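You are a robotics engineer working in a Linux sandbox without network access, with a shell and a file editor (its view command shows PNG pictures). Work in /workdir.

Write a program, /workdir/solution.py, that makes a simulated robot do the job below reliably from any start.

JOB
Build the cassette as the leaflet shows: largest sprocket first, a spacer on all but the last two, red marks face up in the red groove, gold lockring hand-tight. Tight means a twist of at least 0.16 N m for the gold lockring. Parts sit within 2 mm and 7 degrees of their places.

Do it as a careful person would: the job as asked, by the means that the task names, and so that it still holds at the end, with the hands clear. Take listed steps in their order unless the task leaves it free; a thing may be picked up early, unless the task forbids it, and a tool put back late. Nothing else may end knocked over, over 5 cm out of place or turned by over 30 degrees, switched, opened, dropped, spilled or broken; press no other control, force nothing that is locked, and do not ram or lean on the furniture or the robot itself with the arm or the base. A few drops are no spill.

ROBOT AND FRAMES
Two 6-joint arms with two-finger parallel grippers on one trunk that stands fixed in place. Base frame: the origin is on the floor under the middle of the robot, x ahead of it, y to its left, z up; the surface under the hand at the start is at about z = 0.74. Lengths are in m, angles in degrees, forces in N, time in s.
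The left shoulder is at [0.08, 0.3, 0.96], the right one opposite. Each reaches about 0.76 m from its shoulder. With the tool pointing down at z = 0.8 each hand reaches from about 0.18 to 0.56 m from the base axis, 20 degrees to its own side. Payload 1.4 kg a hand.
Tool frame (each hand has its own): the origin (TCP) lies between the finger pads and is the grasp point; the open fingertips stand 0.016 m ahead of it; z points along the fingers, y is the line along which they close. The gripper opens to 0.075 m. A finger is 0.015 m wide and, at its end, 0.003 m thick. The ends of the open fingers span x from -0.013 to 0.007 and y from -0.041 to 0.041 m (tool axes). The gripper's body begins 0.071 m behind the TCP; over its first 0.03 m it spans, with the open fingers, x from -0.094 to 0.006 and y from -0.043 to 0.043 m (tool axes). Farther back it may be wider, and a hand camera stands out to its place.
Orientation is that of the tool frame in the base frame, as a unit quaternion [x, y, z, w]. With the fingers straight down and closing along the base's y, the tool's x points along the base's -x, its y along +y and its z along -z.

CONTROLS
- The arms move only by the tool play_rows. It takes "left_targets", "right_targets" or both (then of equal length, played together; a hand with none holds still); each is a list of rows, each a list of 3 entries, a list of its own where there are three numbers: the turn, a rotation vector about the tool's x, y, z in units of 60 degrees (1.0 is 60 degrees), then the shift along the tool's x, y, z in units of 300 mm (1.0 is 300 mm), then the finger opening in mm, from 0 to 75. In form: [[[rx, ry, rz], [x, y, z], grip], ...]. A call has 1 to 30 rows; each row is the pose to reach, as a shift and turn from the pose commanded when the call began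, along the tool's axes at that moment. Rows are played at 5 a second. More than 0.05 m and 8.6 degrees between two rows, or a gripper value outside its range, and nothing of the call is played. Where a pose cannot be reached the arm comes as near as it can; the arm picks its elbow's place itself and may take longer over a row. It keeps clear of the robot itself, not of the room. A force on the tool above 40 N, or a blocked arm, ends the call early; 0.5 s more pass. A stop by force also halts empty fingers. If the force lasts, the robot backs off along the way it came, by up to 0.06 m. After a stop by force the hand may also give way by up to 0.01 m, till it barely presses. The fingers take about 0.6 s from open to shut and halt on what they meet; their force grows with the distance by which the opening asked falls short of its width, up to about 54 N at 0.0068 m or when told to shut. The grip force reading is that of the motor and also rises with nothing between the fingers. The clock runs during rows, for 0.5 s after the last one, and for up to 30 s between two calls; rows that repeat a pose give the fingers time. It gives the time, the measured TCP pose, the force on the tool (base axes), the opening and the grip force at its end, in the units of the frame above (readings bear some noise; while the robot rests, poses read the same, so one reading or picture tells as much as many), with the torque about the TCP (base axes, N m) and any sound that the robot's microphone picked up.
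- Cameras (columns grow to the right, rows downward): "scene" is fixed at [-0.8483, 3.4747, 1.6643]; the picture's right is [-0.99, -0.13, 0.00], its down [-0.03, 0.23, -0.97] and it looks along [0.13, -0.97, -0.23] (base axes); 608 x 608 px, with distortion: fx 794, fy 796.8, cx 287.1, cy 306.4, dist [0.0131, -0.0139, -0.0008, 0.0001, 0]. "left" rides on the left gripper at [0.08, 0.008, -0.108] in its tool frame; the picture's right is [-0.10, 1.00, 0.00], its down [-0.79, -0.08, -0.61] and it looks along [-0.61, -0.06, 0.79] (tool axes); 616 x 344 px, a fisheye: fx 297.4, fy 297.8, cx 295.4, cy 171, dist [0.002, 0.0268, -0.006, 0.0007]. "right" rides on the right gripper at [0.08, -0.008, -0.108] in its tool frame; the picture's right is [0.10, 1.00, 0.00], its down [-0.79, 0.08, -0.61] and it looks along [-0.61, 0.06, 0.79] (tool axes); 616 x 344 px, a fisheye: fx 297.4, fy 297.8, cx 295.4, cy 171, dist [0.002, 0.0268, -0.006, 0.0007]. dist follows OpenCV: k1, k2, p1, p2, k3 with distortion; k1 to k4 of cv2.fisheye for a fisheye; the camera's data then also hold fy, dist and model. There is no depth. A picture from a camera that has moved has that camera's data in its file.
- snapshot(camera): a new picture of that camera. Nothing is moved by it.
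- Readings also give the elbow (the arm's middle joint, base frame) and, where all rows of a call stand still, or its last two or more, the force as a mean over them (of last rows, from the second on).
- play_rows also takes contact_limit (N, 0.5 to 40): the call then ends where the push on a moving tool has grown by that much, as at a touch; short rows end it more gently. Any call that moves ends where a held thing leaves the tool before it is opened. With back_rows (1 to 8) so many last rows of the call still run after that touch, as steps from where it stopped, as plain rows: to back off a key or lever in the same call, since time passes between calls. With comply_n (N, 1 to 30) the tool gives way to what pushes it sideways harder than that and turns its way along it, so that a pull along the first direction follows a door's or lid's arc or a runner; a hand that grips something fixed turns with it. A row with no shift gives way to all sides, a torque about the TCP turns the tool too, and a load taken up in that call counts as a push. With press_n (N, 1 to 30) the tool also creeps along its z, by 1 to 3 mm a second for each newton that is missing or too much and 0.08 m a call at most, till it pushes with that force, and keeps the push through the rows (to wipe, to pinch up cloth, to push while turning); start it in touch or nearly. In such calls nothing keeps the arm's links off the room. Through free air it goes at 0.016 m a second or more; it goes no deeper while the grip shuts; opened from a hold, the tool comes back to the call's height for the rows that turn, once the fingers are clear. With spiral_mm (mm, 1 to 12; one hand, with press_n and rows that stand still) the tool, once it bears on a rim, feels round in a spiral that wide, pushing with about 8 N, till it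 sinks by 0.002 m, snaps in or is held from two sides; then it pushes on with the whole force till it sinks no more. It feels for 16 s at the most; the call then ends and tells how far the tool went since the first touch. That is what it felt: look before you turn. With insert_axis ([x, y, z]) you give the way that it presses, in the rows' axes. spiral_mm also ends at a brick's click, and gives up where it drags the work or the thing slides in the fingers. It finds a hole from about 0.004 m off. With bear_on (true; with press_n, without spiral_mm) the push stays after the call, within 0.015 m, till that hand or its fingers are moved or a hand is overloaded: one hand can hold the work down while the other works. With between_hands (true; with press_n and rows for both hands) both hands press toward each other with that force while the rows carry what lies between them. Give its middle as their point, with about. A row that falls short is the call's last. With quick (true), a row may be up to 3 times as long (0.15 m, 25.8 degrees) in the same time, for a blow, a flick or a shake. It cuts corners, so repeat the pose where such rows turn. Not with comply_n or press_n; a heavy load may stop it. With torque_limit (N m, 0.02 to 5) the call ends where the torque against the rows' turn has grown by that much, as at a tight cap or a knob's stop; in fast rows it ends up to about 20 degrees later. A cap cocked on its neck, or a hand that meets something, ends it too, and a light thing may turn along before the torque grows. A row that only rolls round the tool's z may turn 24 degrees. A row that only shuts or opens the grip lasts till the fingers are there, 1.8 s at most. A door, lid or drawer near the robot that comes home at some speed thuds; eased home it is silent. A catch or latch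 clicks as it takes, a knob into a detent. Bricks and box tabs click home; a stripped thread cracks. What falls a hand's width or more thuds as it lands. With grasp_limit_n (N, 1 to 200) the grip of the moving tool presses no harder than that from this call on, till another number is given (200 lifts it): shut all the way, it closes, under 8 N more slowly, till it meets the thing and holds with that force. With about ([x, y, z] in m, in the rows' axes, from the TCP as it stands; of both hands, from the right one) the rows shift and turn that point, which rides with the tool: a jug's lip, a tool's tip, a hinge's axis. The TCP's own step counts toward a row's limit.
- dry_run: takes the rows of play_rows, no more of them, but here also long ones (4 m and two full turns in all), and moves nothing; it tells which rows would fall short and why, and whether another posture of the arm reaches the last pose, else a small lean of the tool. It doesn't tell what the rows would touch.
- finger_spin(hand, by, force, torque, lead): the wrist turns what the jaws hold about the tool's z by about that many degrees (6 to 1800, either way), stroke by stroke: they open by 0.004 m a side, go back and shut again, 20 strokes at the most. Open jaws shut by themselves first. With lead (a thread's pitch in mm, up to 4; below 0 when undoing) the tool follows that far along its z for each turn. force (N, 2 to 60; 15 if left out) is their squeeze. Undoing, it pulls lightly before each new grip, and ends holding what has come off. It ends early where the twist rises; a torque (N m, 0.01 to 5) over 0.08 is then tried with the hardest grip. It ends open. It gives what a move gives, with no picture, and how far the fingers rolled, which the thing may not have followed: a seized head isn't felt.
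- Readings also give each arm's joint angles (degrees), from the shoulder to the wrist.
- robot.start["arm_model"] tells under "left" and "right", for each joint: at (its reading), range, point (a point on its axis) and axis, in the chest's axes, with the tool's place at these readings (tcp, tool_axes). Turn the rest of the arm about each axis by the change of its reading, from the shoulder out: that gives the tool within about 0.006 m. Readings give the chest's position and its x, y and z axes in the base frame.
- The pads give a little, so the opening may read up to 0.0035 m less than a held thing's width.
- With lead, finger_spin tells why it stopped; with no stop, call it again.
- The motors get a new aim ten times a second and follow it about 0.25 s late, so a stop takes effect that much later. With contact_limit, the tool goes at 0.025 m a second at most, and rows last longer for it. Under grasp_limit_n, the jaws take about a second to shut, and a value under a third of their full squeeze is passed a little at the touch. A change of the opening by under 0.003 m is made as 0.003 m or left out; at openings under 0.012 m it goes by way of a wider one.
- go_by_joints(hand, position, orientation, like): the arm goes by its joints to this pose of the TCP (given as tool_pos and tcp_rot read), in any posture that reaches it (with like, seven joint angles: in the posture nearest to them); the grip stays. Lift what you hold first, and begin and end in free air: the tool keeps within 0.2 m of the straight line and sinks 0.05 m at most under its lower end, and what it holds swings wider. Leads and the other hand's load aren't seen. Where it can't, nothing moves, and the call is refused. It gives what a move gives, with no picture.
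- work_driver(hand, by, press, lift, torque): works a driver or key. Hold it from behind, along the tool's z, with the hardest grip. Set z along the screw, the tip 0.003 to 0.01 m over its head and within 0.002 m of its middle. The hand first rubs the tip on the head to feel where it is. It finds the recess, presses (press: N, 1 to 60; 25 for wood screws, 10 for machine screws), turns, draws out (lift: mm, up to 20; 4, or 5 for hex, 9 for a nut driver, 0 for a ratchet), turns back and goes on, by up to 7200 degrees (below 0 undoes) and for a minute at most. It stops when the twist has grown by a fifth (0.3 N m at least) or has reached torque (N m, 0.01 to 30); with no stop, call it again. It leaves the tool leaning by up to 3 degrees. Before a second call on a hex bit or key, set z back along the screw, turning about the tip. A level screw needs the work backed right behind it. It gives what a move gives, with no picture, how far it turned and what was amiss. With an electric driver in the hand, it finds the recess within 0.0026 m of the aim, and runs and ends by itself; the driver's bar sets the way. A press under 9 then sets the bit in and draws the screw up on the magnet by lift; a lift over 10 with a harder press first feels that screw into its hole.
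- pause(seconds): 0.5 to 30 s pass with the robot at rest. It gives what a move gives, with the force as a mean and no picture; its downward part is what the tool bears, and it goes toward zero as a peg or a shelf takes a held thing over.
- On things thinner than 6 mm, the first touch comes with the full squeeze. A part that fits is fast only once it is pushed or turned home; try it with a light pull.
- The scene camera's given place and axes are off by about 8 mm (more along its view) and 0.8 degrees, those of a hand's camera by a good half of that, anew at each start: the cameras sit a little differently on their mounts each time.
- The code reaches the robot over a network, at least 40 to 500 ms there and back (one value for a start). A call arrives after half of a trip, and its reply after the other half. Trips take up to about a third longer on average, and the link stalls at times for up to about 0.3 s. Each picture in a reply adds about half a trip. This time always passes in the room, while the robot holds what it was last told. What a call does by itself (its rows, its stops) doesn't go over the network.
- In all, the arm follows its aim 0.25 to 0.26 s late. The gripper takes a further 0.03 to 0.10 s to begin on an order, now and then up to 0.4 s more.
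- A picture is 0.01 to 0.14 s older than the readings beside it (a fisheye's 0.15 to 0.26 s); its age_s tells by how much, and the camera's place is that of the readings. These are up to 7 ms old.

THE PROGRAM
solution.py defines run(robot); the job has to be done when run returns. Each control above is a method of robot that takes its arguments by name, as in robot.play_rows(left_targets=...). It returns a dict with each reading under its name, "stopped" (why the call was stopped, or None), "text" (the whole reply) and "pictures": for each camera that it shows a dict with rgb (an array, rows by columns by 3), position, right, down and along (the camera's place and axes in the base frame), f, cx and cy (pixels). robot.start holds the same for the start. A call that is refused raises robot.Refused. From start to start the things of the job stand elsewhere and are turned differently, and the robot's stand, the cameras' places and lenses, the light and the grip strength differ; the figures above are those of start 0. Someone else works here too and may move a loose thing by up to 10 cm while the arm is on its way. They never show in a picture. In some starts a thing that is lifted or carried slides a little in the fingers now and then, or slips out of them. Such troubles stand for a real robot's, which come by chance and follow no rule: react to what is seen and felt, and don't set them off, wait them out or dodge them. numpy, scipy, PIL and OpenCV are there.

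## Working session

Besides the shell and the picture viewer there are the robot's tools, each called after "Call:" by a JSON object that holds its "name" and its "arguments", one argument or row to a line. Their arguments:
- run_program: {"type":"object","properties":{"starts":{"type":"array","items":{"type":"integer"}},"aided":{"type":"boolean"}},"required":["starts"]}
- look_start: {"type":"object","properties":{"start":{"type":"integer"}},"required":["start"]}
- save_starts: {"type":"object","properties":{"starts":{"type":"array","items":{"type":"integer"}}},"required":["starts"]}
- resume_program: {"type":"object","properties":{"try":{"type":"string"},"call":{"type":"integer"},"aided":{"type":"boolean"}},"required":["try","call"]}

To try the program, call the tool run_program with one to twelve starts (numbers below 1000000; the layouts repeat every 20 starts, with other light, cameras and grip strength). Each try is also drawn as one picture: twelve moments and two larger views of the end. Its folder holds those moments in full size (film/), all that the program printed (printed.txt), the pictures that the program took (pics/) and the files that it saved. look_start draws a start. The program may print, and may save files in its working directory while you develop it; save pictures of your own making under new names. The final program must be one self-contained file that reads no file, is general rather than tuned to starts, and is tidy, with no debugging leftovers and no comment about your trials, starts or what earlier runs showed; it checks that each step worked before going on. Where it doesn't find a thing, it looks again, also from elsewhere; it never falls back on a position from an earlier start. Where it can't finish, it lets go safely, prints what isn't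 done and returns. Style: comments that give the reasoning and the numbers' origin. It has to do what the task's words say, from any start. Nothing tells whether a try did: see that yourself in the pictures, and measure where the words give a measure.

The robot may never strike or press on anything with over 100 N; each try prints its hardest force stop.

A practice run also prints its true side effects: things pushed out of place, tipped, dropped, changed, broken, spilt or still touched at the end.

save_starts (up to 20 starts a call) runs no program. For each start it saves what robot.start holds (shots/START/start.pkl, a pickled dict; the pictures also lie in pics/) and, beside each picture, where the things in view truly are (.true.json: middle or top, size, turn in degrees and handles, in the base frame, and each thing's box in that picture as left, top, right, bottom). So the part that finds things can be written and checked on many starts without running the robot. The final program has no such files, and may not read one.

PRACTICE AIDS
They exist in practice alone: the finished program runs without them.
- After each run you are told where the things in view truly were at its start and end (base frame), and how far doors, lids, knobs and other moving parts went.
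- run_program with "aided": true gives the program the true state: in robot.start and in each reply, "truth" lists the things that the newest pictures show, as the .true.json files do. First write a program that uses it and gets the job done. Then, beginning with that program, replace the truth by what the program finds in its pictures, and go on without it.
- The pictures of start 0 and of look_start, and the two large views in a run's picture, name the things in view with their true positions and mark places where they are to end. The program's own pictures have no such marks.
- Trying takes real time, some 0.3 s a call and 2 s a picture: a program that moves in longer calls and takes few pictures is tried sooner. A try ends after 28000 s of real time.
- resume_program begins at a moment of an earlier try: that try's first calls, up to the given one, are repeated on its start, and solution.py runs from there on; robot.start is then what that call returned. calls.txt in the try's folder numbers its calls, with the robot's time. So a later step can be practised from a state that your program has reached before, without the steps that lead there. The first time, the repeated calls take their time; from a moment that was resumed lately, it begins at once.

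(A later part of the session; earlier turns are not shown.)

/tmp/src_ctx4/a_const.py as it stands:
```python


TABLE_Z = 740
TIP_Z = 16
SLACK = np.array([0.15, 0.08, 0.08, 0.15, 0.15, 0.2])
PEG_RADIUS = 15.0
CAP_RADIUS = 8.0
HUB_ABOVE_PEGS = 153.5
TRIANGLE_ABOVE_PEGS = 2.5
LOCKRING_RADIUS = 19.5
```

```bash
cd /workdir; cat src/a_base.py src/a_const.py src/a_dev.py src/b_arm.py; cat src/build.sh
```

```text
import cv2
import numpy as np
from scipy.optimize import least_squares
from scipy.spatial.transform import Rotation

# ---------------------------------------------------------------------------
# Poses: 4 x 4 matrices, lengths in mm, angles in degrees
# ---------------------------------------------------------------------------

UP = np.array([0.0, 0.0, 1.0])


class Trouble(Exception):
    """A step did not work; the text says what was seen or felt."""


def unit(vector):
    vector = np.asarray(vector, float)
    return vector / np.linalg.norm(vector, axis=-1, keepdims=True)


def pose(place=(0, 0, 0), turn=(0, 0, 0)):
    """Pose from a place and a rotation vector."""
    result = np.eye(4)
    result[:3, :3] = cv2.Rodrigues(np.radians(np.asarray(turn, float)))[0]
    result[:3, 3] = place
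    return result


def frame(place, z_axis, x_hint):
    """Pose with the given z axis and its x axis as near to the hint as can be."""
    z_axis = unit(z_axis)
    x_axis = unit(x_hint - z_axis * (z_axis @ x_hint))
    result = pose(place)
    result[:3, :3] = np.c_[x_axis, np.cross(z_axis, x_axis), z_axis]
    return result


def placed(where, points):
    return np.asarray(points, float) @ where[:3, :3].T + where[:3, 3]


def moved(where, shift=(0, 0, 0), turn=(0, 0, 0), about=None):
    """The pose turned about a point (its own origin if none) and shifted, in base axes."""
    about = where[:3, 3] if about is None else np.asarray(about, float)
    return pose(about + shift, turn) @ pose(-about) @ where


def difference(goal, now):
    """Shift and rotation vector, in base axes, that take `now` to `goal`."""
    turn = Rotation.from_matrix(goal[:3, :3] @ now[:3, :3].T).as_rotvec(degrees=True)
    return np.r_[goal[:3, 3] - now[:3, 3], turn]


def level(azimuth):
    """Level unit vector(s) at an azimuth."""
    angle = np.radians(azimuth)
    return np.stack([np.cos(angle), np.sin(angle), 0 * angle], -1)


def azimuth(vector):
    return np.degrees(np.arctan2(vector[1], vector[0]))


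def wrapped(angle, period=360):
    return (angle + period / 2) % period - period / 2


norm = np.linalg.norm
inverse = np.linalg.inv


TABLE_Z = 740
TIP_Z = 16
SLACK = np.array([0.15, 0.08, 0.08, 0.15, 0.15, 0.2])
PEG_RADIUS = 15.0
CAP_RADIUS = 7.7
HUB_ABOVE_PEGS = 153.5
TRIANGLE_ABOVE_PEGS = 2.5
LOCKRING_RADIUS = 19.5
RACKED = (32, 28, 24, 21, 18, 16, 14)
SMALLEST = 12
SPACERS = 6
SPROCKET_THICKNESS, SPACER_THICKNESS, SMALLEST_THICKNESS = 1.8, 3.0, 5.0
BODY_LENGTH = 35.0
MARK_RADIUS = 20.7
SPACER_RADIUS = 21.5
PEDESTAL_RADIUS = 20.5
PEG_HEIGHT = 13.5
SMALLEST_MARK_RADIUS = 18.4
FLANGE = 5.0
THREAD_PITCH = 1.06
TIGHTENING_TORQUE = 0.45
DEV = {}  #D
def say(*a): DEV['r'].say(*a) if DEV else None  #D
def note(p, outline, where): DEV['r'].note('fit', outline=outline, where=where, pic=p.n) if DEV else None  #D
def truth(name):  #D
    T = getattr(DEV.get('r'), '__dict__', {}).get('truth', {}); hub = T.get('hub stand')  #D
    S = sorted([t for k, t in T.items() if hub and t.get('centre', [0, 0, 0])[2] > .875 and 'leaf' not in k], key=lambda t: t['centre'][2])  #D
    return [(t['name'][:12], np.round(1000 * np.array(t['centre']) - [1000 * hub['centre'][0], 1000 * hub['centre'][1], 919]).tolist(), t.get('yaw'), t.get('tilt')) for t in S[-1:]]  #D


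# ---------------------------------------------------------------------------
# One arm: its model, and motion that makes up for the joints' friction
# ---------------------------------------------------------------------------

# play_rows allows 50 mm and 8.6 degrees a row, and 30 rows a call.
ROW_MM, ROW_DEGREES, ROWS = 40, 6.5, 30
OPEN = 75
HAND_CENTRE = (-35, 0, -90)     # about where the hand's weight acts, tool axes


class Arm:
    """Joint angles are always in terms of the readings; `true` poses are where
    the hand really is, going by the errors that the survey has measured."""

    def __init__(self, robot, side):
        self.robot, self.side = robot, side
        self.outward = 1 if side == "left" else -1
        model = robot.start["arm_model"][side]
        limits = np.array(model["range"], float)
        self.real = limits[:, 1] > limits[:, 0]          # the list holds one dummy joint
        self.low, self.high = limits[self.real].T
        # The elbow is straight at 14 degrees; short of that the hand can still be steered.
        self.low[2] = 19
        chest = 1000 * np.array(robot.start["chest position"])
        self.rest = np.array(model["at"], float)[self.real]
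        self.points = 1000 * np.array(model["point"])[self.real] + chest
        self.axes = unit(np.array(model["axis"])[self.real])
        self.cross = np.cross(np.eye(3), self.axes[:, None])
        tool_axes = np.array(model["tool_axes"])
        self.rest_tool = frame(1000 * np.array(model["tcp"]) + chest, tool_axes[2], tool_axes[0])
        self.offset = np.zeros(6)       # true less read joint angles
        self.play = np.zeros(6)         # slack that the hand's weight takes up
        self.focal = 1.0                # true over given focal length
        self.grip = OPEN
        self.read(robot.start)
        self.given_mount = inverse(self.tool(self.joints)) @ camera_pose(robot.start["pictures"][side])
        self.mount = self.finger_mount = self.given_mount.copy()
        self.command = self.joints.copy()
        self.command_known = False

    # --- model

    def links(self, joints):
        """How each link has moved from the model's posture; takes stacks of postures."""
        angle = np.radians(joints - self.rest)[..., None, None]
        turns = np.eye(3) + np.sin(angle) * self.cross + (1 - np.cos(angle)) * self.cross @ self.cross
        links = np.zeros(turns.shape[:-2] + (4, 4))
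        links[..., :3, :3], links[..., 3, 3] = turns, 1
        links[..., :3, 3] = self.points - (turns @ self.points[:, :, None])[..., 0]
        for i in range(1, 6):
            links[..., i, :, :] = links[..., i - 1, :, :] @ links[..., i, :, :]
        return links

    def tool(self, joints):
        return self.links(joints)[..., 5, :, :] @ self.rest_tool

    def hinges(self, joints):
        """Points on the joints' axes, the axes, and the tool's pose."""
        links = self.links(joints)
        turns = links[..., :3, :3]
        points = (turns @ self.points[:, :, None])[..., 0] + links[..., :3, 3]
        return points, (turns @ self.axes[:, :, None])[..., 0], links[..., 5, :, :] @ self.rest_tool

    def jacobian(self, joints):
        points, axes, tool = self.hinges(joints)
        return np.vstack([np.radians(np.cross(axes, tool[:3, 3] - points)).T, axes.T]), tool

    def weight_side(self, joints):
        """For each joint, -1 to 1: the side of its slack on which the hand's weight lays it."""
        points, axes, tool = self.hinges(joints)
        centre = tool[..., None, :3, :3] @ np.array(HAND_CENTRE, float) + tool[..., None, :3, 3]
        lever = (np.cross(centre - points, -UP) * axes).sum(-1)
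        return np.tanh(lever / 5)

    def errors(self, joints):
        return self.offset + self.play * self.weight_side(joints)

    def true(self, joints=None):
        joints = self.joints if joints is None else joints
        return self.tool(joints + self.errors(joints))

    def solve(self, goal, seed=None, margin=1.5):
        """Joint readings that truly put the tool at the goal; None if out of reach."""
        joints = np.array(self.joints if seed is None else seed, float)
        weights = np.array([1, 1, 1, 3, 3, 3.0])          # a degree counts as 3 mm
        for _ in range(60):
            jacobian, tool = self.jacobian(joints + self.errors(joints))
            miss = difference(goal, tool) * weights
            if norm(miss) < 0.01:
                return joints
            jacobian *= weights[:, None]
            step = np.linalg.solve(jacobian.T @ jacobian + 1e-3 * norm(miss) * np.eye(6), jacobian.T @ miss)
            joints = np.clip(joints + step * min(1, 20 / abs(step).max()), self.low + margin, self.high - margin)
        return None

    # --- readings

    def read(self, reply):
        """Take in a reply. The joints read to 0.1 degrees, a millimetre at the
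        hand, so they are refined with the tool's place, which reads to 0.1 mm."""
        side = self.side
        rough = np.array(reply[side + "_joint angles"], float)[self.real]
        jacobian, tool = self.jacobian(rough)
        miss = 1000 * np.array(reply[side + "_tool_pos"]) - tool[:3, 3]
        shifts = jacobian[:3]
        self.joints = rough + shifts.T @ np.linalg.solve(shifts @ shifts.T + 2 * np.eye(3), miss)
        self.opening = 1000 * reply[side + "_opening"]
        self.squeeze = reply[side + "_finger_force"]
        self.force = np.array(reply[side + "_contact_force"], float)
        self.torque = np.array(reply[side + "_ft_torque"], float)

    # --- motion

    def synchronise(self):
        """Rows count from the commanded pose, which can't be read. At the start
        and after a stop, an absolute move to where the hand stands fixes it."""
        tool = self.tool(self.joints)
        like = np.zeros(len(self.real))
        like[self.real] = self.joints
        self.command, self.command_known = self.joints.copy(), True
        self.read(self.robot.go_by_joints(
            hand=self.side, position=(tool[:3, 3] / 1000).tolist(),
            orientation=Rotation.from_matrix(tool[:3, :3]).as_quat().tolist(), like=like.tolist()))

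    def play_commands(self, commands, **options):
        """Play joint commands, one to a row. Tells whether all were played."""
        for first in range(0, len(commands), ROWS):
            batch = commands[first:first + ROWS]
            steps = inverse(self.tool(self.command)) @ self.tool(np.array(batch))
            turns = Rotation.from_matrix(steps[:, :3, :3]).as_rotvec(degrees=True)
            rows = [[(turn / 60).tolist(), (step[:3, 3] / 300).tolist(), float(self.grip)]
                    for turn, step in zip(turns, steps)]
            reply = self.robot.play_rows(**{self.side + "_targets": rows}, **options)
            self.read(reply)
            self.command = batch[-1]
            if reply["stopped"]:
                self.command, self.command_known = self.joints.copy(), False
                return False
        return True

    def follow(self, path, speed=ROW_MM, rest=2, **options):
        """Command the postures in turn, at `speed` mm a row, then rest for some rows."""
        if not self.command_known:
            self.synchronise()
        commands, here = [], self.command
        for posture in path:
            change = posture - here
            tools = self.tool(here + np.linspace(0, 1, 21)[:, None] * change)
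            shift = norm(np.diff(tools[:, :3, 3], axis=0), axis=1).max()
            turn = Rotation.from_matrix(tools[1:, :3, :3] @ inverse(tools[:-1, :3, :3])).magnitude().max()
            count = int(20 * max(shift / speed, np.degrees(turn) / ROW_DEGREES * ROW_MM / max(speed, 10))) + 1
            commands += [here + change * k / count for k in range(1, count + 1)]
            here = posture
        return self.play_commands(commands + commands[-1:] * rest, **options)

    def line(self, goals):
        """Postures along straight lines through true poses; None if they leave the arm's reach."""
        start, path = self.true(self.command), [self.command]
        for goal in goals:
            way = difference(goal, start)
            count = int(max(norm(way[:3]) / 8, norm(way[3:]) / 4)) + 1
            for k in range(1, count + 1):
                path.append(self.solve(moved(start, way[:3] * k / count, way[3:] * k / count), path[-1], margin=0.7))
                if path[-1] is None:
                    return None
            start = goal
        return path[1:]

    def try_slide(self, *goals, speed=8, **options):
        """Command the hand along straight lines through true poses. Tells whether it went unstopped."""
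        path = self.line(goals)
        if path is None:
            raise Trouble(f"the {self.side} hand can't reach {goals[-1][:3, 3].round()}")
        return self.follow(path, speed, **options)

    def slide(self, *goals, **options):
        if not self.try_slide(*goals, **options):
            raise Trouble(f"the {self.side} hand was stopped at {self.true()[:3, 3].round()}")

    def led(self, goal):
        """The command for a goal, if the hand trails it as it trails its command now."""
        lag = difference(self.true(self.command), self.true())
        return moved(goal, lag[:3], lag[3:])

    def lower_to(self, goal, within, speed=5):
        """Come down on a true pose, in free air, to within so many mm.

        The joints stick and slip, so a small nudge either does nothing or jumps.
        Coming down anew with a corrected aim ends more alike each time."""
        self.slide(self.led(goal), speed=speed)
        for _ in range(4):
            if norm(difference(goal, self.true())[:3]) < within:
                break
            aim = self.led(goal)
            self.slide(moved(aim, 12 * UP), aim, speed=4)

    def set_grip(self, opening, **options):
        self.grip = opening
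        self.follow([self.command], rest=5, **options)

    def look(self):
        return Picture(self, self.robot.snapshot(camera=self.side)["pictures"][self.side])
#!/bin/bash
cd /workdir/src; cat [a-z]_*.py > /workdir/dev/sol.py
```

```bash
cd /workdir; cat src/c_pic.py src/d_fit.py src/e_shapes.py src/f_room.py
```

```text
# ---------------------------------------------------------------------------
# Pictures
# ---------------------------------------------------------------------------

def camera_pose(data):
    return frame(1000 * np.array(data["position"]), data["along"], np.array(data["right"]))


class Picture:
    """A fisheye picture, with the camera's place corrected by the arm's known errors."""

    def __init__(self, arm, data):
        self.arm, self.joints = arm, arm.joints.copy()
        self.rgb = data["rgb"].astype(np.float32)
        self.given_focal = np.array([data["f"], data["fy"]])
        self.centre = np.array([data["cx"], data["cy"]])
        self.bend = np.r_[np.array(data["dist"])[::-1], 1]
        self.read_tool = camera_pose(data) @ inverse(arm.given_mount)
        self.correct()

    def correct(self, slack=0):
        arm = self.arm
        self.focal = self.given_focal * arm.focal
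        true = arm.tool(self.joints + arm.errors(self.joints) + slack)
        self.tool = true @ inverse(arm.tool(self.joints)) @ self.read_tool
        self.camera = self.tool @ arm.mount

    def project(self, points):
        """Pixels of points in the base frame (the model of cv2.fisheye)."""
        local = (points - self.camera[:3, 3]) @ self.camera[:3, :3]
        off_axis = np.maximum(norm(local[..., :2], axis=-1, keepdims=True), 1e-9)
        angle = np.arctan2(off_axis, local[..., 2:])
        return self.centre + self.focal * local[..., :2] / off_axis * angle * np.polyval(self.bend, angle ** 2)

    def rays(self, pixels):
        flat = (np.asarray(pixels, float) - self.centre) / self.focal
        angle = bent = np.maximum(norm(flat, axis=-1, keepdims=True), 1e-9)
        for _ in range(6):
            angle = bent / np.polyval(self.bend, angle ** 2)
        return np.concatenate([flat / bent * np.sin(angle), np.cos(angle)], -1) @ self.camera[:3, :3].T

    def on_level(self, pixels, height):
        """Where the pixels' rays meet a level plane; rays that don't go down end far away."""
        rays, eye = self.rays(pixels), self.camera[:3, 3]
        return eye + rays * (eye[2] - height) / np.maximum(-rays[..., 2:], 1e-3)

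    def inside(self, pixels, border=4):
        size = np.array(self.rgb.shape[1::-1])
        return ((pixels >= border) & (pixels < size - border)).all(-1)

    def sample(self, pixels, image=None):
        pixels = pixels.astype(np.float32)
        image = self.rgb if image is None else image
        return cv2.remap(image, pixels[..., 0], pixels[..., 1], cv2.INTER_CUBIC, borderMode=cv2.BORDER_REPLICATE)

    # --- coloured patches

    def redness(self):
        red, green, blue = cv2.split(self.rgb)
        return (red - np.maximum(green, blue) - abs(green - blue)) / (red + 30)

    def goldness(self):
        red, green, blue = cv2.split(self.rgb)
        return np.minimum(red - blue, 2.2 * (green - blue)) / (red + 30)

    def rims(self, mask, least):
        """Outer rims (pixels) of the mask's patches that lie wholly in the picture."""
        found = cv2.findContours(mask.astype(np.uint8), cv2.RETR_LIST, cv2.CHAIN_APPROX_NONE)[0]
        outer = [rim[:, 0] for rim in found if len(rim) >= least and cv2.contourArea(rim, True) <= 0]
        return [rim for rim in outer if len(rim) < 600 and self.inside(rim, 2).all()]

    def red_spots(self):
        """Middle (pixel) of each small red patch, and the mean colour round it."""
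        redness, spots = self.redness(), []
        for rim in self.rims(redness > 0.2, 4):
            (left, top), (right, bottom) = rim.min(0) - 2, rim.max(0) + 3
            if max(right - left, bottom - top) < 45 and redness[top:bottom, left:right].max() > 0.28:
                weight = np.clip(redness[top:bottom, left:right] - 0.08, 0, None) * self.rgb[top:bottom, left:right, 0]
                rows, columns = np.mgrid[top:bottom, left:right]
                middle = np.array([(weight * columns).sum(), (weight * rows).sum()]) / weight.sum()
                around = middle + (rim - middle) + 4 * unit(rim - middle + 1e-6)
                spots.append((middle, np.median(self.sample(around[None])[0], axis=0)))
        return spots

    def round_patches(self, image, levels, height, radius, tolerance, roundness=0.06):
        """Middles (pixels) of patches that, laid on the level plane, are circles of about that radius."""
        found = []
        for threshold in levels:
            for rim in self.rims(image > threshold, 20):
                flat = self.on_level(rim, height)[:, :2]
                mean = flat.mean(0)
                if abs(norm(flat - mean, axis=1).mean() / radius - 1) > tolerance:
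                    continue
                # An ellipse, since the camera's tilt may be known badly.
                middle, sides, angle = cv2.fitEllipse((flat - mean).astype(np.float32))
                local = (flat - mean - middle) @ pose(turn=(0, 0, angle))[:2, :2] / np.maximum(sides, 1e-3) * 2
                error = norm(local, axis=1).std()
                if error < roundness and min(sides) > (1 - 1.3 * tolerance) * max(sides):
                    found.append((error, self.project(np.r_[mean + middle, height])))
        best = []
        for _, pixel in sorted(found, key=lambda entry: entry[0]):
            if all(norm(pixel - other) > 5 for other in best):
                best.append(pixel)
        return best


# ---------------------------------------------------------------------------
# Fitting a known outline to a picture
# ---------------------------------------------------------------------------
# An outline is an array of rows: point (3), tangent (3), direction out of the
# material (3), and shade: 1 where the material is the lighter side of the edge,
# -1 where it is the darker one, 0 where that depends on the light.

def edge(points, tangents, outward, shade):
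    points = np.asarray(points, float)
    return np.c_[points, unit(tangents) + 0 * points, unit(outward) + 0 * points, np.full(len(points), shade)]


def stroke(start, end, count, outward, shade=0):
    shares = (np.arange(count) + 0.5)[:, None] / count
    return edge(start + shares * np.subtract(end, start), np.subtract(end, start), outward, shade)


def circle(radius, height, count, shade=0, hole=False, middle=(0, 0, 0)):
    angles = np.arange(count) * 360 / count
    spokes = level(angles)
    return edge(middle + radius * spokes + height * UP, level(angles + 90), -spokes if hole else spokes, shade)


def outline_in(picture, outline, where):
    """Pixels of the outline, and the edges' normals in the picture."""
    points = placed(where, outline[:, :3])
    pixels = picture.project(points)
    along = unit(picture.project(points + 0.1 * outline[:, 3:6] @ where[:3, :3].T) - pixels + 1e-9)
    out = picture.project(points + 0.1 * outline[:, 6:9] @ where[:3, :3].T) - pixels
    normals = along[:, ::-1] * (1, -1)
    return pixels, normals * np.where((normals * out).sum(1) < 0, -1, 1)[:, None]


def edge_strengths(picture, pixels, normals, shades, span):
    """Offsets along the normals, and how sharply the colour changes at each."""
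    offsets = np.arange(-span - 0.75, span + 0.76, 0.25)
    lines = pixels[:, None] + offsets[:, None] * normals[:, None]
    sideways = 0.8 * normals[:, None, ::-1] * (1, -1)
    colours = sum(picture.sample(lines + k * sideways) for k in (-1, 0, 1)) / 3
    change = colours[:, 6:] - colours[:, :-6]
    strength = norm(change, axis=2)
    return offsets[3:-3], np.where(shades[:, None] * change.sum(2) <= 0, strength, 0)


def slid(picture, outline, where, span):
    """The pose shifted across the line of sight, by up to `span` pixels, to where most edges agree."""
    pixels, normals = outline_in(picture, outline, where)
    seen = picture.inside(pixels)
    offsets, strength = edge_strengths(picture, pixels[seen], normals[seen], outline[seen, 9], 1.5 * span + 1)
    # One strong edge must not outvote many faint ones.
    votes = cv2.GaussianBlur(strength ** 2 / (strength ** 2 + 25 ** 2), (9, 1), 2.5)
    votes -= cv2.blur(votes, (25, 1))
    steps = np.arange(-span, span + 0.1, 0.5)
    shifts = np.stack(np.meshgrid(steps, steps), -1).reshape(-1, 2)
    columns = np.round((shifts @ normals[seen].T - offsets[0]) * 4).astype(int)
    scores = votes[np.arange(seen.sum()), columns].mean(1) * (1 - 0.15 * (norm(shifts, axis=1) / span) ** 2)
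    return onto_pixel(picture, where, outline[seen, :3].mean(0), shift=shifts[scores.argmax()]), scores.max()


def onto_pixel(picture, where, point, pixel=None, shift=0):
    """The pose shifted across the line of sight so that one of its points shows at that pixel."""
    point, eye = placed(where, point), picture.camera[:3, 3]
    pixel = picture.project(point) + shift if pixel is None else pixel
    return moved(where, eye + picture.rays(pixel) * norm(point - eye) - point)


class Edges:
    """The edges that a picture shows within `span` pixels of an outline."""

    def __init__(self, picture, outline, where, span):
        pixels, normals = outline_in(picture, outline, where)
        seen = picture.inside(pixels)
        self.picture, self.points, self.normals = picture, outline[seen, :3], normals[seen]
        self.pixels, self.trust = pixels[seen], np.zeros(seen.sum())
        if not seen.any():
            return
        offsets, strength = edge_strengths(picture, self.pixels, self.normals, outline[seen, 9], span + 0.25)
        before, here, after = strength[:, :-2], strength[:, 1:-1], strength[:, 2:]
        peaks = np.where((here >= before) & (here > after), here, 0)
        pick = np.arange(len(peaks)), (np.sqrt(peaks) * np.exp(-(offsets[1:-1] / span) ** 2)).argmax(1)
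        bend = np.minimum(before[pick] - 2 * here[pick] + after[pick], -1e-6)
        found = offsets[1:-1][pick[1]] + 0.25 * np.clip(0.5 * (before[pick] - after[pick]) / bend, -1, 1)
        self.pixels = self.pixels + found[:, None] * self.normals
        # Steps of under 10 grey levels are the picture's grain.
        self.trust = np.clip((peaks[pick] - 10) / 25, 0, 1)

    def misses(self, where):
        return ((self.picture.project(placed(where, self.points)) - self.pixels) * self.normals).sum(1)


def fit(views, guess, spread, start=None, spans=(3, 2, 1.5, 1.5)):
    """Pose at which outlines lie on the edges of pictures, and the share of them that does.

    `views` lists (picture, outline). `spread` tells how far the guess may be off:
    mm along and degrees about its own axes. The search begins at `start`."""
    spread = np.asarray(spread, float)
    change = np.zeros(6) if start is None else difference(inverse(guess) @ start, np.eye(4))
    for span in spans:
        edges = [Edges(picture, outline, guess @ pose(change[:3], change[3:]), span) for picture, outline in views]
        trust = np.concatenate([found.trust for found in edges])
        if len(trust) < 8:
            return guess, 0.0

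        def misses(values):
            return np.concatenate([found.misses(guess @ pose(values[:3], values[3:])) for found in edges])

        miss = misses(change)
        slopes = np.stack([misses(change + 0.01 * step) - miss for step in np.eye(6)], 1) / 0.01
        for _ in range(3):
            weights = trust / (1 + (miss / (0.4 * span)) ** 2) ** 2 / 0.5 ** 2      # an edge is good to half a pixel
            system = slopes.T @ (weights[:, None] * slopes) + np.diag(spread ** -2)
            change = change - np.linalg.solve(system, slopes.T @ (weights * miss) + change / spread ** 2)
            miss = misses(change)
    return guess @ pose(change[:3], change[3:]), np.mean((trust > 0) & (abs(miss) < 0.7))


def find(picture, outline, guess, spread, reach_pixels=12, spans=(3, 2, 1.5, 1.5)):
    """Like `fit`, for a thing that may show some pixels away from where it is expected."""
    if picture.inside(picture.project(placed(guess, outline[:, :3]))).sum() < 8:
        return guess, 0.0
    return fit([(picture, outline)], guess, spread, slid(picture, outline, guess, reach_pixels)[0], spans)


# ---------------------------------------------------------------------------
# Outlines of the fingers and the parts, measured in close-up pictures
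# ---------------------------------------------------------------------------

# The outer ridge of a shut finger on the camera's side, from its tip backward (tool axes).
RIDGE = np.array([[6.4, 1.76, 12.3], [6.9, 6.25, -14.0], [7.0, 19.1, -45.0]])


def finger_outline(opening):
    parts = []
    for side in (1, -1):
        tip, bend, root = (RIDGE + (0, opening / 2, 0)) * (1, side, 1)
        parts += [stroke(tip, bend, 12, (0, side, 0), -1), stroke(bend, root, 20, (0, side, 0), -1),
                  stroke(tip + (0, -0.4 * side, 0.7), tip + (0, -1.2 * side, 0.7), 2, (0, 0, 1), -1)]
    return np.vstack(parts)


def arc(radius, first, last, count, hole=False, shade=0, height=0):
    angles = first + (np.arange(count) + 0.5) / count * (last - first)
    spokes = level(angles)
    return edge(radius * spokes + height * UP, level(angles + 90), -spokes if hole else spokes, shade)


def bore_outline():
    """Nine tabs and the notches between them; the wide tab with the red mark points along -x."""
    parts = [arc(TAB_RADIUS, 169, 191, 3, True, 1)]
    for middle in range(-160, 161, 40):
        first, last = max(middle - 10.5, -165.5), min(middle + 10.5, 165.5)
        parts.append(arc(NOTCH_RADIUS, first + 3, last - 3, 3, True, 1))
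        if middle < 160:
            parts.append(arc(TAB_RADIUS, last + 3, last + 16, 3, True, 1))
        for angle, way in ((first, 90), (last, -90)):
            parts.append(stroke(TAB_RADIUS * level(angle), NOTCH_RADIUS * level(angle), 1, level(angle + way), 1))
    return np.vstack(parts)


TAB_RADIUS, NOTCH_RADIUS = 16.2, 17.45


def pitch_radius(teeth):
    return 12.7 / 2 / np.sin(np.pi / teeth)          # half-inch chain


def teeth_outline(teeth):
    """Tip, flanks and root of every tooth."""
    shares, heights = [0, 0.08, 0.24, 0.36, 0.5, 0.64, 0.76, 0.92], [2.5, 2.4, -0.7, -3.0, -3.9, -3.0, -0.7, 2.4]
    angles = 180 + (np.arange(teeth)[:, None] + shares).ravel() * 360 / teeth
    points = (pitch_radius(teeth) + np.tile(heights, teeth))[:, None] * level(angles)
    tangents = np.roll(points, -1, 0) - np.roll(points, 1, 0)
    return edge(points, tangents, np.cross(tangents, UP), 0)[::2]


def hidden(picture, points, tool, opening):
    """Which points a hand's fingers hide from the camera, going by a box round each pad."""
    shares = np.array([0, 0.02, 0.05, 0.09, 0.14, 0.2, 0.3, 0.4])[:, None, None]
    x, y, z = np.moveaxis(placed(inverse(tool), points + shares * (picture.camera[:3, 3] - points)), -1, 0)
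    back, out = TIP_Z - z, abs(y) - opening / 2
    thickness = np.interp(back, (0, 30, 60), (3, 6.5, 19))
    return ((back > -2) & (x < 9) & (x > -10 - 0.7 * back) & (out > -2) & (out < thickness + 2)).any(0)


# ---------------------------------------------------------------------------
# Keeping clear
# ---------------------------------------------------------------------------

# Spheres (x, y, z, radius) that cover the hand and one finger, in tool axes; from
# the given sizes and from pictures that one hand took of the other.
HAND = np.array([[-20, 20, -75, 28], [-20, -20, -75, 28], [-70, 20, -78, 30], [-70, -20, -78, 30],
                 [-44, 0, -115, 36], [-44, 0, -160, 38], [15, 0, -118, 13], [50, 0, -118, 12], [88, 0, -118, 21]], float)
FINGER = np.array([[3, 2, 11, 5], [-3, 3, -2, 10], [-10, 5, -20, 17], [-20, 8, -44, 25], [-58, 6, -54, 20]], float)
# Spheres on the arm: link, the two joints between which it lies, how far along, radius.
LIMBS = [(1, 1, 2, 0.5, 45), (1, 1, 2, 1.0, 60), (2, 2, 3, 0.25, 60), (2, 2, 3, 0.5, 52),
         (2, 2, 3, 0.75, 45), (2, 2, 3, 1.0, 48), (3, 3, 4, 0.6, 38)]
TRUNK = (pose(), (-200, -210, 0), (130, 210, 1100))


def spheres(arm, joints, load=None):
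    """Middles and radii of the spheres that cover an arm and its load, for a stack of postures."""
    points, axes, tool = arm.hinges(joints + arm.offset)
    fingers = [FINGER * (1, side, 1, 1) + (0, side * max(arm.grip, arm.opening) / 2, 0, 0) for side in (1, -1)]
    hand = np.vstack([HAND] + fingers + ([] if load is None else [load]))
    middles = [hand[:, :3] @ np.swapaxes(tool[..., :3, :3], -1, -2) + tool[..., None, :3, 3]]
    middles += [points[..., [a], :] * (1 - share) + points[..., [b], :] * share for _, a, b, share, _ in LIMBS]
    middles.append(points[..., [4], :] + 22 * axes[..., [4], :])          # the wrist's outer motor
    return np.concatenate(middles, -2), np.r_[hand[:, 3], [limb[4] for limb in LIMBS], 40]


class Room:
    """Upright boxes (pose, low corner, high corner) that the hands stay out of."""

    def __init__(self, arms):
        self.arms = arms
        self.boxes = dict(trunk=TRUNK)
        self.load = {side: None for side in arms}
        self.random = np.random.default_rng(0)

    def clearance(self, arm, joints, others=None, ignore=()):
        """Least distance of the arm from everything else, for each posture."""
        middles, radii = spheres(arm, joints, self.load[arm.side])
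        least = np.inf
        for name, (where, low, high) in self.boxes.items():
            if name not in ignore:
                local = placed(inverse(where), middles)
                gaps = norm(np.maximum(0, np.maximum(np.subtract(low, local), local - high)), axis=-1) - radii
                if name == "trunk":                   # the arm's root stands on it
                    gaps = gaps[..., :-len(LIMBS) - 1]
                least = np.minimum(least, gaps.min(-1))
        if others is None:
            other = next(other for other in self.arms.values() if other is not arm)
            others = spheres(other, other.joints, self.load[other.side])
        gaps = norm(middles[..., None, :] - others[0], axis=-1) - radii[:, None] - others[1]
        return np.minimum(least, gaps.min((-1, -2)))

    def route(self, arm, goal, margin):
        """Postures that lead to the goal through free air: straight, else by one or two random waypoints."""
        start = arm.joints
        at_start, at_goal = self.clearance(arm, np.array([start, goal]))

        def free(a, b):
            way = np.linspace(a, b, int(abs(b - a).max() / 2.5) + 3)
            # Near its ends the way may be as tight as the ends themselves are.
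            need = np.minimum(at_start - 2 + 0.7 * abs(way - start).max(1), at_goal - 2 + 0.7 * abs(way - goal).max(1))
            return (self.clearance(arm, way) >= np.minimum(need, margin)).all()

        if free(start, goal):
            return [goal]
        from_start, to_goal = [], []
        for attempt in range(600):
            share = self.random.uniform(0, 1)
            spread = self.random.normal(size=6) * (4 + attempt / 15)
            via = np.clip(start + share * (goal - start) + spread, arm.low + 4, arm.high - 4)
            if self.clearance(arm, via) < margin:
                continue
            first, last = free(start, via), free(via, goal)
            if first and last:
                return [via, goal]
            if first or last:
                for known in (to_goal if first else from_start)[-5:]:
                    if free(via, known):
                        return [via, known, goal] if first else [known, via, goal]
                (from_start if first else to_goal).append(via)
        raise Trouble(f"the {arm.side} arm finds no free way")

    def travel(self, arm, goal, margin=20, speed=ROW_MM):
        if not arm.follow(self.route(arm, goal, margin), speed, rest=3):
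            raise Trouble(f"the {arm.side} hand met something on its way")


def hand_pose(place, heading, dip, roll):
    """Tool pointing along a heading and dipping below the level. At roll 0 the
    camera hangs below it; at roll 90 the camera is on its left."""
    ahead = level(heading) * np.cos(np.radians(dip)) - UP * np.sin(np.radians(dip))
    left = level(heading + 90)
    return frame(place, ahead, np.cross(left, ahead) * np.cos(np.radians(roll)) + left * np.sin(np.radians(roll)))


def reach(arm, goal, margin=4):
    """The posture, elbow up, that puts the tool at the goal; None if there is none."""
    bearing = azimuth(goal[:3, 3] - 150 * goal[:3, 2] - arm.points[0])
    ahead, left = level(bearing), level(bearing + 90)
    dip = np.degrees(np.arctan2(-goal[2, 2], goal[:3, 2] @ ahead))
    swing = np.degrees(np.arcsin(np.clip(goal[:3, 2] @ left, -1, 1)))
    # The right arm's joints read as the mirror image of the left arm's.
    seed = np.clip([-bearing * arm.outward, 40, 90, dip - 40, 90 + swing * arm.outward, 0], arm.low + 5, arm.high - 5)
    now = arm.tool(seed)
    seed[5] = -arm.outward * np.degrees(np.arctan2(goal[:3, 0] @ now[:3, 1], goal[:3, 0] @ now[:3, 0]))
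    return arm.solve(goal, np.clip(seed, arm.low + 5, arm.high - 5), margin)


def leaned(arm, tool, turn, most=30):
    """The pose turned about the fingertips, `turn` at a time, till the arm reaches it."""
    for count in range(most):
        result = moved(tool, turn=count * turn, about=placed(tool, (0, 0, TIP_Z)))
        if reach(arm, result, 2.5) is not None:
            return result
    raise Trouble(f"the {arm.side} hand can't reach {tool[:3, 3].round()}")


def watching_posture(room, arm, target, holding, busy, seed):
    """A posture from which the arm's camera looks steeply down on the target, past the spheres
    `holding` of the other arm and clear of all those, `busy`, that it will pass through.
    Found by sampling round the best so far."""
    middles, radii = holding
    mean, spread = np.array(seed, float), np.full(6, 15.0)
    for _ in range(14):
        joints = np.clip(mean + spread * room.random.normal(size=(250, 6)), arm.low + 3, arm.high - 3)
        cameras = arm.true(joints) @ arm.mount
        sight = target - cameras[:, :3, 3]
        distance, ray = norm(sight, axis=1), unit(sight)
        right, down, along = np.einsum("ni,nij->jn", ray, cameras[:, :3, :3])
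        sideways, downward = np.degrees(np.arctan2(right, along)), np.degrees(np.arcsin(down))
        # The line of sight ends short of the fingers that hold the part.
        line = target - ray[:, None] * np.array([45, 70, 95, 120, 150])[:, None]
        free = (norm(line[:, :, None] - middles, axis=3) - radii).min((1, 2))
        cost = (np.degrees(np.arccos(-ray[:, 2])) + abs(distance - 150) / 6
                # The picture spans 55 degrees to a side and 32 up; the hand's own fingers fill its lower middle.
                + 3 * np.clip(abs(sideways) - 40, 0, None) + 3 * np.clip(-downward - 17, 0, None)
                + 3 * np.clip(downward + 19 - 0.9 * abs(sideways), 0, None)
                + 2 * np.clip(10 - free, 0, None) + 2 * np.clip(22 - room.clearance(arm, joints, busy), 0, None))
        best = joints[np.argsort(cost)[:20]]
        mean, spread = best.mean(0), 1.25 * best.std(0) + 0.3
    return best[0], cost.min()
```

```bash
cd /workdir; cat src/g_survey.py
```

```text
# ---------------------------------------------------------------------------
# The survey: where things are, and how the arms' readings err
# ---------------------------------------------------------------------------

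def clusters(sightings, radius, least):
    """Groups of sightings (picture, pixel, place) that agree on a place, largest first."""
    groups, left = [], list(sightings)
    while left:
        places = np.array([place for _, _, place in left])
        near = norm(places[:, None] - places, axis=2) < radius
        middle = np.median(places[near[near.sum(1).argmax()]], axis=0)
        gaps = norm(places - middle, axis=1)
        # One sighting to a picture: the nearest.
        group = {left[i][0]: left[i][1] for i in np.argsort(-gaps) if gaps[i] < radius}
        if len(group) < least:
            break
        groups.append(Landmark(middle, group))
        left = [entry for entry, gap in zip(left, gaps) if gap >= radius]
    return groups


class Landmark:
    def __init__(self, place, pixels, blur=0.5):
        self.place, self.pixels, self.blur = np.array(place, float), pixels, blur


def on_plane(pictures, find, height):
    return [(picture, pixel, picture.on_level(pixel, height)) for picture in pictures for pixel in find(picture)]


def adjust(arms, pictures, landmarks, rises=()):
    """Bundle adjustment of the arms' errors and the landmarks' places.

    `rises` lists (landmark, landmark, height of the second above the first)."""
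    # For each arm: the joints' offsets (the tool is given as off by 2 to 6 degrees),
    # their slack, the camera's tilt on its mount, and its focal length. For each
    # picture: what friction leaves of the slack, joint by joint.
    arm_spread = np.r_[2, [5] * 3, 3, 3, [0.02] * 3, [0.3] * 3, [0.5] * 3, 0.004]
    spread = np.r_[arm_spread, arm_spread, np.tile(SLACK, len(pictures)), [40] * 3 * len(landmarks)]
    values = np.zeros(len(spread))
    first_landmark = 32 + 6 * len(pictures)
    starts = np.array([landmark.place for landmark in landmarks])
    for tolerance in (40, 20, 10, 5, 3, 2, 2, 2):
        system, slope = np.diag(spread ** -2.0), values / spread ** 2
        places = starts + values[first_landmark:].reshape(-1, 3)
        for number, arm in enumerate(arms.values()):
            own = values[16 * number:16 * number + 16]
            arm.offset, arm.play, arm.focal = own[:6].copy(), own[6:12].copy(), 1 + own[15]
            arm.mount = pose((0, 0, TIP_Z), own[12:15]) @ pose((0, 0, -TIP_Z)) @ arm.finger_mount
        for number, picture in enumerate(pictures):
            arm, slack = picture.arm, 32 + 6 * number + np.arange(6)
            picture.correct(values[slack])
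            seen = [k for k, landmark in enumerate(landmarks) if picture in landmark.pixels]
            pivots, axes, tool = arm.hinges(picture.joints + arm.errors(picture.joints))
            pivots, axes = np.vstack([pivots, [placed(tool, (0, 0, TIP_Z))] * 3]), np.vstack([axes, tool[:3, :3].T])
            sides = arm.weight_side(picture.joints)
            for k in seen:
                pixel = picture.project(places[k])
                by_place = (picture.project(places[k] + 0.1 * np.eye(3)) - pixel).T / 0.1
                by_turn = -by_place @ np.radians(np.cross(axes, places[k] - pivots)).T
                rows = np.c_[by_turn[:, :6], by_turn[:, :6] * sides, by_turn[:, 6:], pixel - picture.centre,
                             by_turn[:, :6], by_place] / landmarks[k].blur
                miss = (pixel - landmarks[k].pixels[picture]) / landmarks[k].blur
                weight = 1 / (1 + (norm(miss) / tolerance) ** 2)
                used = np.r_[16 * list(arms).index(arm.side) + np.arange(16), slack, first_landmark + 3 * k + np.arange(3)]
                system[np.ix_(used, used)] += weight * rows.T @ rows
                slope[used] += weight * rows.T @ miss
        for lower, upper, rise in rises:
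            pair = np.array([landmarks.index(lower), landmarks.index(upper)])
            used, row = first_landmark + 3 * pair + 2, np.array([-1, 1]) / 0.3
            system[np.ix_(used, used)] += np.outer(row, row)
            slope[used] += row * (row @ places[pair, 2] - rise / 0.3)
        values -= np.linalg.solve(system, slope)
    for landmark, place in zip(landmarks, places):
        landmark.place = place


def crossing_rays(pictures, spots, allowed):
    """Places at which the rays to the spots of at least three pictures meet."""
    owners = [picture for picture in pictures for _ in spots[picture]]
    pixels = [pixel for picture in pictures for pixel in spots[picture]]
    if len(pixels) < 3:
        return []
    eyes = np.array([picture.camera[:3, 3] for picture in owners])
    rays = np.array([picture.rays(pixel) for picture, pixel in zip(owners, pixels)])
    a, b = np.triu_indices(len(rays), 1)
    across = np.cross(rays[a], rays[b])
    size = np.maximum((across ** 2).sum(1), 1e-9)
    depth = (np.cross(eyes[b] - eyes[a], rays[b]) * across).sum(1) / size
    places = eyes[a] + depth[:, None] * rays[a]
    good = (size > 0.01) & (depth > 50) & (abs(((eyes[b] - eyes[a]) * across).sum(1)) < 2 * np.sqrt(size))
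    places = places[good & allowed(places)]
    gaps = norm(np.cross(places[:, None] - eyes, rays), axis=2)
    found = []
    while len(places):
        best = np.clip(1 - (gaps / 2.0) ** 2, 0, 1).sum(1).argmax()
        agree = np.flatnonzero(gaps[best] < 2.0)
        if len({owners[i] for i in agree}) < 3:
            break
        flattening = np.eye(3) - rays[agree, :, None] * rays[agree, None, :]
        found.append(np.linalg.solve(flattening.sum(0), np.einsum("nij,nj->i", flattening, eyes[agree])))
        gaps[:, agree] = 99
        gaps[norm(places - places[best], axis=1) < 15] = 99
    return found


def triangles(picture):
    """Red spots on blue: the triangle on the hub's stand."""
    return [pixel for pixel, around in picture.red_spots() if around[2] > 1.3 * around[0] + 5]


def white_discs(pictures, height, radius, tolerance):
    return on_plane(pictures, lambda picture: picture.round_patches(
        picture.rgb.min(2), range(60, 230, 20), height, radius, tolerance), height)


def gold_rings(pictures, height, tolerance):
    return on_plane(pictures, lambda picture: picture.round_patches(
        picture.goldness(), (0.4, 0.5, 0.6), height, LOCKRING_RADIUS + 0.5, tolerance, 0.08), height)


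def largest(name, sightings, radius):
    groups = clusters(sightings, radius, 2)
    if not groups:
        raise Trouble(f"the {name} wasn't seen")
    return groups[0]


class Board:
    """The loose board that carries the hub, the pegs and the racks.

    `hub` has its origin on the axis at the top of the freehub body, z up, and x
    pointing away from the red groove. All other places are kept in that frame."""

    def __init__(self, arms, pictures):
        # The gold ring and the stand's red triangle are one of a kind, so they can be
        # told from picture to picture while the cameras are still centimetres off.
        guess = TABLE_Z + 28
        ring = largest("lockring", gold_rings(pictures, guess, 0.35), 70)
        triangle = largest("hub stand", on_plane(pictures, triangles, guess), 70)
        ring.blur = 1.5                           # its outline takes in its side
        adjust(arms, pictures, [ring, triangle], [(triangle, ring, 0)])
        for _ in range(2):
            pegs = clusters(white_discs(pictures, triangle.place[2] - TRIANGLE_ABOVE_PEGS, PEG_RADIUS, 0.17), 18, 3)
            for peg in pegs:
                peg.blur = 0.3
            rises = [(peg, triangle, TRIANGLE_ABOVE_PEGS) for peg in pegs]
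            adjust(arms, pictures, [ring, triangle] + pegs, rises)
            rise = HUB_ABOVE_PEGS - TRIANGLE_ABOVE_PEGS
            cap = largest("hub", [entry for entry in white_discs(pictures, triangle.place[2] + rise, CAP_RADIUS, 0.25)
                                  if 25 < norm((entry[2] - triangle.place)[:2]) < 55], 10)
            adjust(arms, pictures, [ring, triangle, cap] + pegs, rises + [(triangle, cap, rise)])
        misses = [norm(picture.project(peg.place) - pixel) for peg in pegs for picture, pixel in peg.pixels.items()]
        say("pegs", len(pegs), len(misses), np.percentile(misses, [50, 90, 100]))  #D
        if len(pegs) != SPACERS + 1 or np.percentile(misses, 90) > 2:
            raise Trouble("the pictures don't agree on the pegs")
        self.hub = frame(cap.place, UP, cap.place - triangle.place)
        local = inverse(self.hub)
        self.triangle, self.lockring = placed(local, triangle.place), placed(local, ring.place)
        # The spacers are black; the peg with the lightest ring round it holds the smallest sprocket.
        pegs.sort(key=lambda peg: np.median([
            np.median(picture.sample(picture.project(peg.place + 20 * level(np.arange(0, 360, 15)))[None]))
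            for picture in peg.pixels]))
        self.pegs = [placed(local, peg.place) for peg in pegs]
        self.marks = self.racked_marks(pictures)
        self.groove_seen = False

    def racked_marks(self, pictures):
        """The red mark of each racked sprocket. They stand on one floor, so a mark's height tells the size."""
        def over_board(places):
            local = placed(inverse(self.hub), places)
            return ((local[:, 2] > -HUB_ABOVE_PEGS + 20) & (local[:, 2] < -50) & (local[:, 0] < 100)
                    & (abs(local[:, 1]) > 150) & (norm(local[:, :2], axis=1) < 400))

        spots = {picture: [pixel for pixel, _ in picture.red_spots()] for picture in pictures}
        marks = sorted((placed(inverse(self.hub), mark) for mark in crossing_rays(pictures, spots, over_board)),
                       key=lambda place: -place[2])
        floors = [mark[2] - MARK_RADIUS - pitch_radius(teeth) for teeth, mark in zip(RACKED, marks)]
        say("floors", len(marks), np.array(floors))  #D
        if len(marks) != len(RACKED) or np.ptp(floors) > 9:
            raise Trouble("not all sprockets were seen in their racks")
        return dict(zip(RACKED, marks))

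    def rack_pose(self, mark):
        """A racked sprocket stands with its mark on top and its marked face toward the robot."""
        return frame(mark - MARK_RADIUS * UP, -self.hub[:3, 0], -UP)

    def refind(self, pictures):
        """Find the moved board by the pattern of its pegs and its triangle; tells whether it was found."""
        height = self.hub[2, 3] - HUB_ABOVE_PEGS
        sightings = white_discs(pictures, height, PEG_RADIUS, 0.17) + on_plane(pictures, triangles, height + TRIANGLE_ABOVE_PEGS)
        seen, options = np.array([place for _, _, place in sightings]).reshape(-1, 3), [(0, self.hub)]
        for turn in range(-45, 46) if len(seen) else ():
            origins = (seen[:, None] - placed(pose(turn=turn * UP), self.pegs + [self.triangle]))[..., :2]
            candidates = origins.reshape(-1, 2)
            gaps = norm(candidates[:, None, None] - origins, axis=3).min(1)
            scores = np.clip(1 - (gaps / 7) ** 2, 0, 1).sum(1)
            options.append((scores.max(), pose(np.r_[candidates[scores.argmax()], self.hub[2, 3]], turn * UP)))
        score, hub = max(options, key=lambda option: option[0])
        say("refind", len(seen), round(score, 1), difference(hub, self.hub))  #D
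        # The pegs stand in rows of three, so four of them also fit with the board one peg off.
        if score > 4.4:
            self.hub = hub
        return score > 4.4

    def see_hub(self, picture):
        """The hub's pose as a picture from above shows it, from its cap and the white pegs; None if it isn't there."""
        discs = np.vstack([circle(PEG_RADIUS, 0, 24, 1, middle=peg) for peg in self.pegs])
        hub, support = find(picture, discs, self.hub, (4, 4, 1.5, 0.7, 0.7, 1.5), 12, (5, 3, 2, 1.5))
        cap, cap_support = find(picture, circle(CAP_RADIUS, 0, 32, 1), hub, (3, 3, 4, 0.01, 0.01, 0.01), 10)
        hub = onto_pixel(picture, hub, (0, 0, 0), picture.project(cap[:3, 3]))
        say("see_hub", difference(hub, self.hub), round(support, 2), round(cap_support, 2), difference(cap, hub)[2].round(1))  #D
        if support < 0.4 or cap_support < 0.7:
            return None
        if not self.groove_seen:
            # One of the flange's 16 light spoke holes is in line with the groove; they
            # give its direction far better than the triangle does.
            angles = np.arange(0, 360, 1.5)
            shades = picture.sample(picture.project(placed(hub, 25.67 * level(angles) - 40.6 * UP))[None])[0].sum(1)
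            turn = pose(turn=np.degrees(np.angle(shades @ np.exp(16j * np.radians(angles)))) / 16 * UP)
            say("yaw", azimuth(turn[:3, 0]))  #D
            hub, self.groove_seen = hub @ turn, True
            for place in self.pegs + list(self.marks.values()) + [self.lockring, self.triangle]:
                place[:] = placed(inverse(turn), place)
        self.hub = frame(np.r_[hub[:2, 3], self.hub[2, 3]], UP, hub[:3, 0])
        return hub


def find_mount(arm, opened, shut):
    """Where the camera truly sits on the hand, from the dark fingers against a light background.

    The shut fingers give the direction to their tips, the open ones the distance."""
    views = [(opened, finger_outline(OPEN)), (shut, finger_outline(0))]
    opened.camera = shut.camera = arm.given_mount
    tips = pose((0, 0, TIP_Z))
    aligned, _ = slid(*views[1], np.eye(4), 35)
    sight = unit(placed(aligned, RIDGE[0]) - arm.given_mount[:3, 3])
    starts = [moved(aligned, sight * depth) for depth in np.arange(-30, 31.0)]
    start = max(starts, key=lambda where: Edges(*views[0], where, 2.5).trust.sum())
    views = [(picture, outline - np.r_[tips[:3, 3], np.zeros(7)]) for picture, outline in views]
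    where, support = fit(views, tips, (6, 4, 6, 0.4, 0.4, 0.4), start @ tips, (8, 6, 4, 3, 2, 1.5))
    if support > 0.7:
        arm.mount = arm.finger_mount = tips @ inverse(where) @ arm.given_mount
    return support
```

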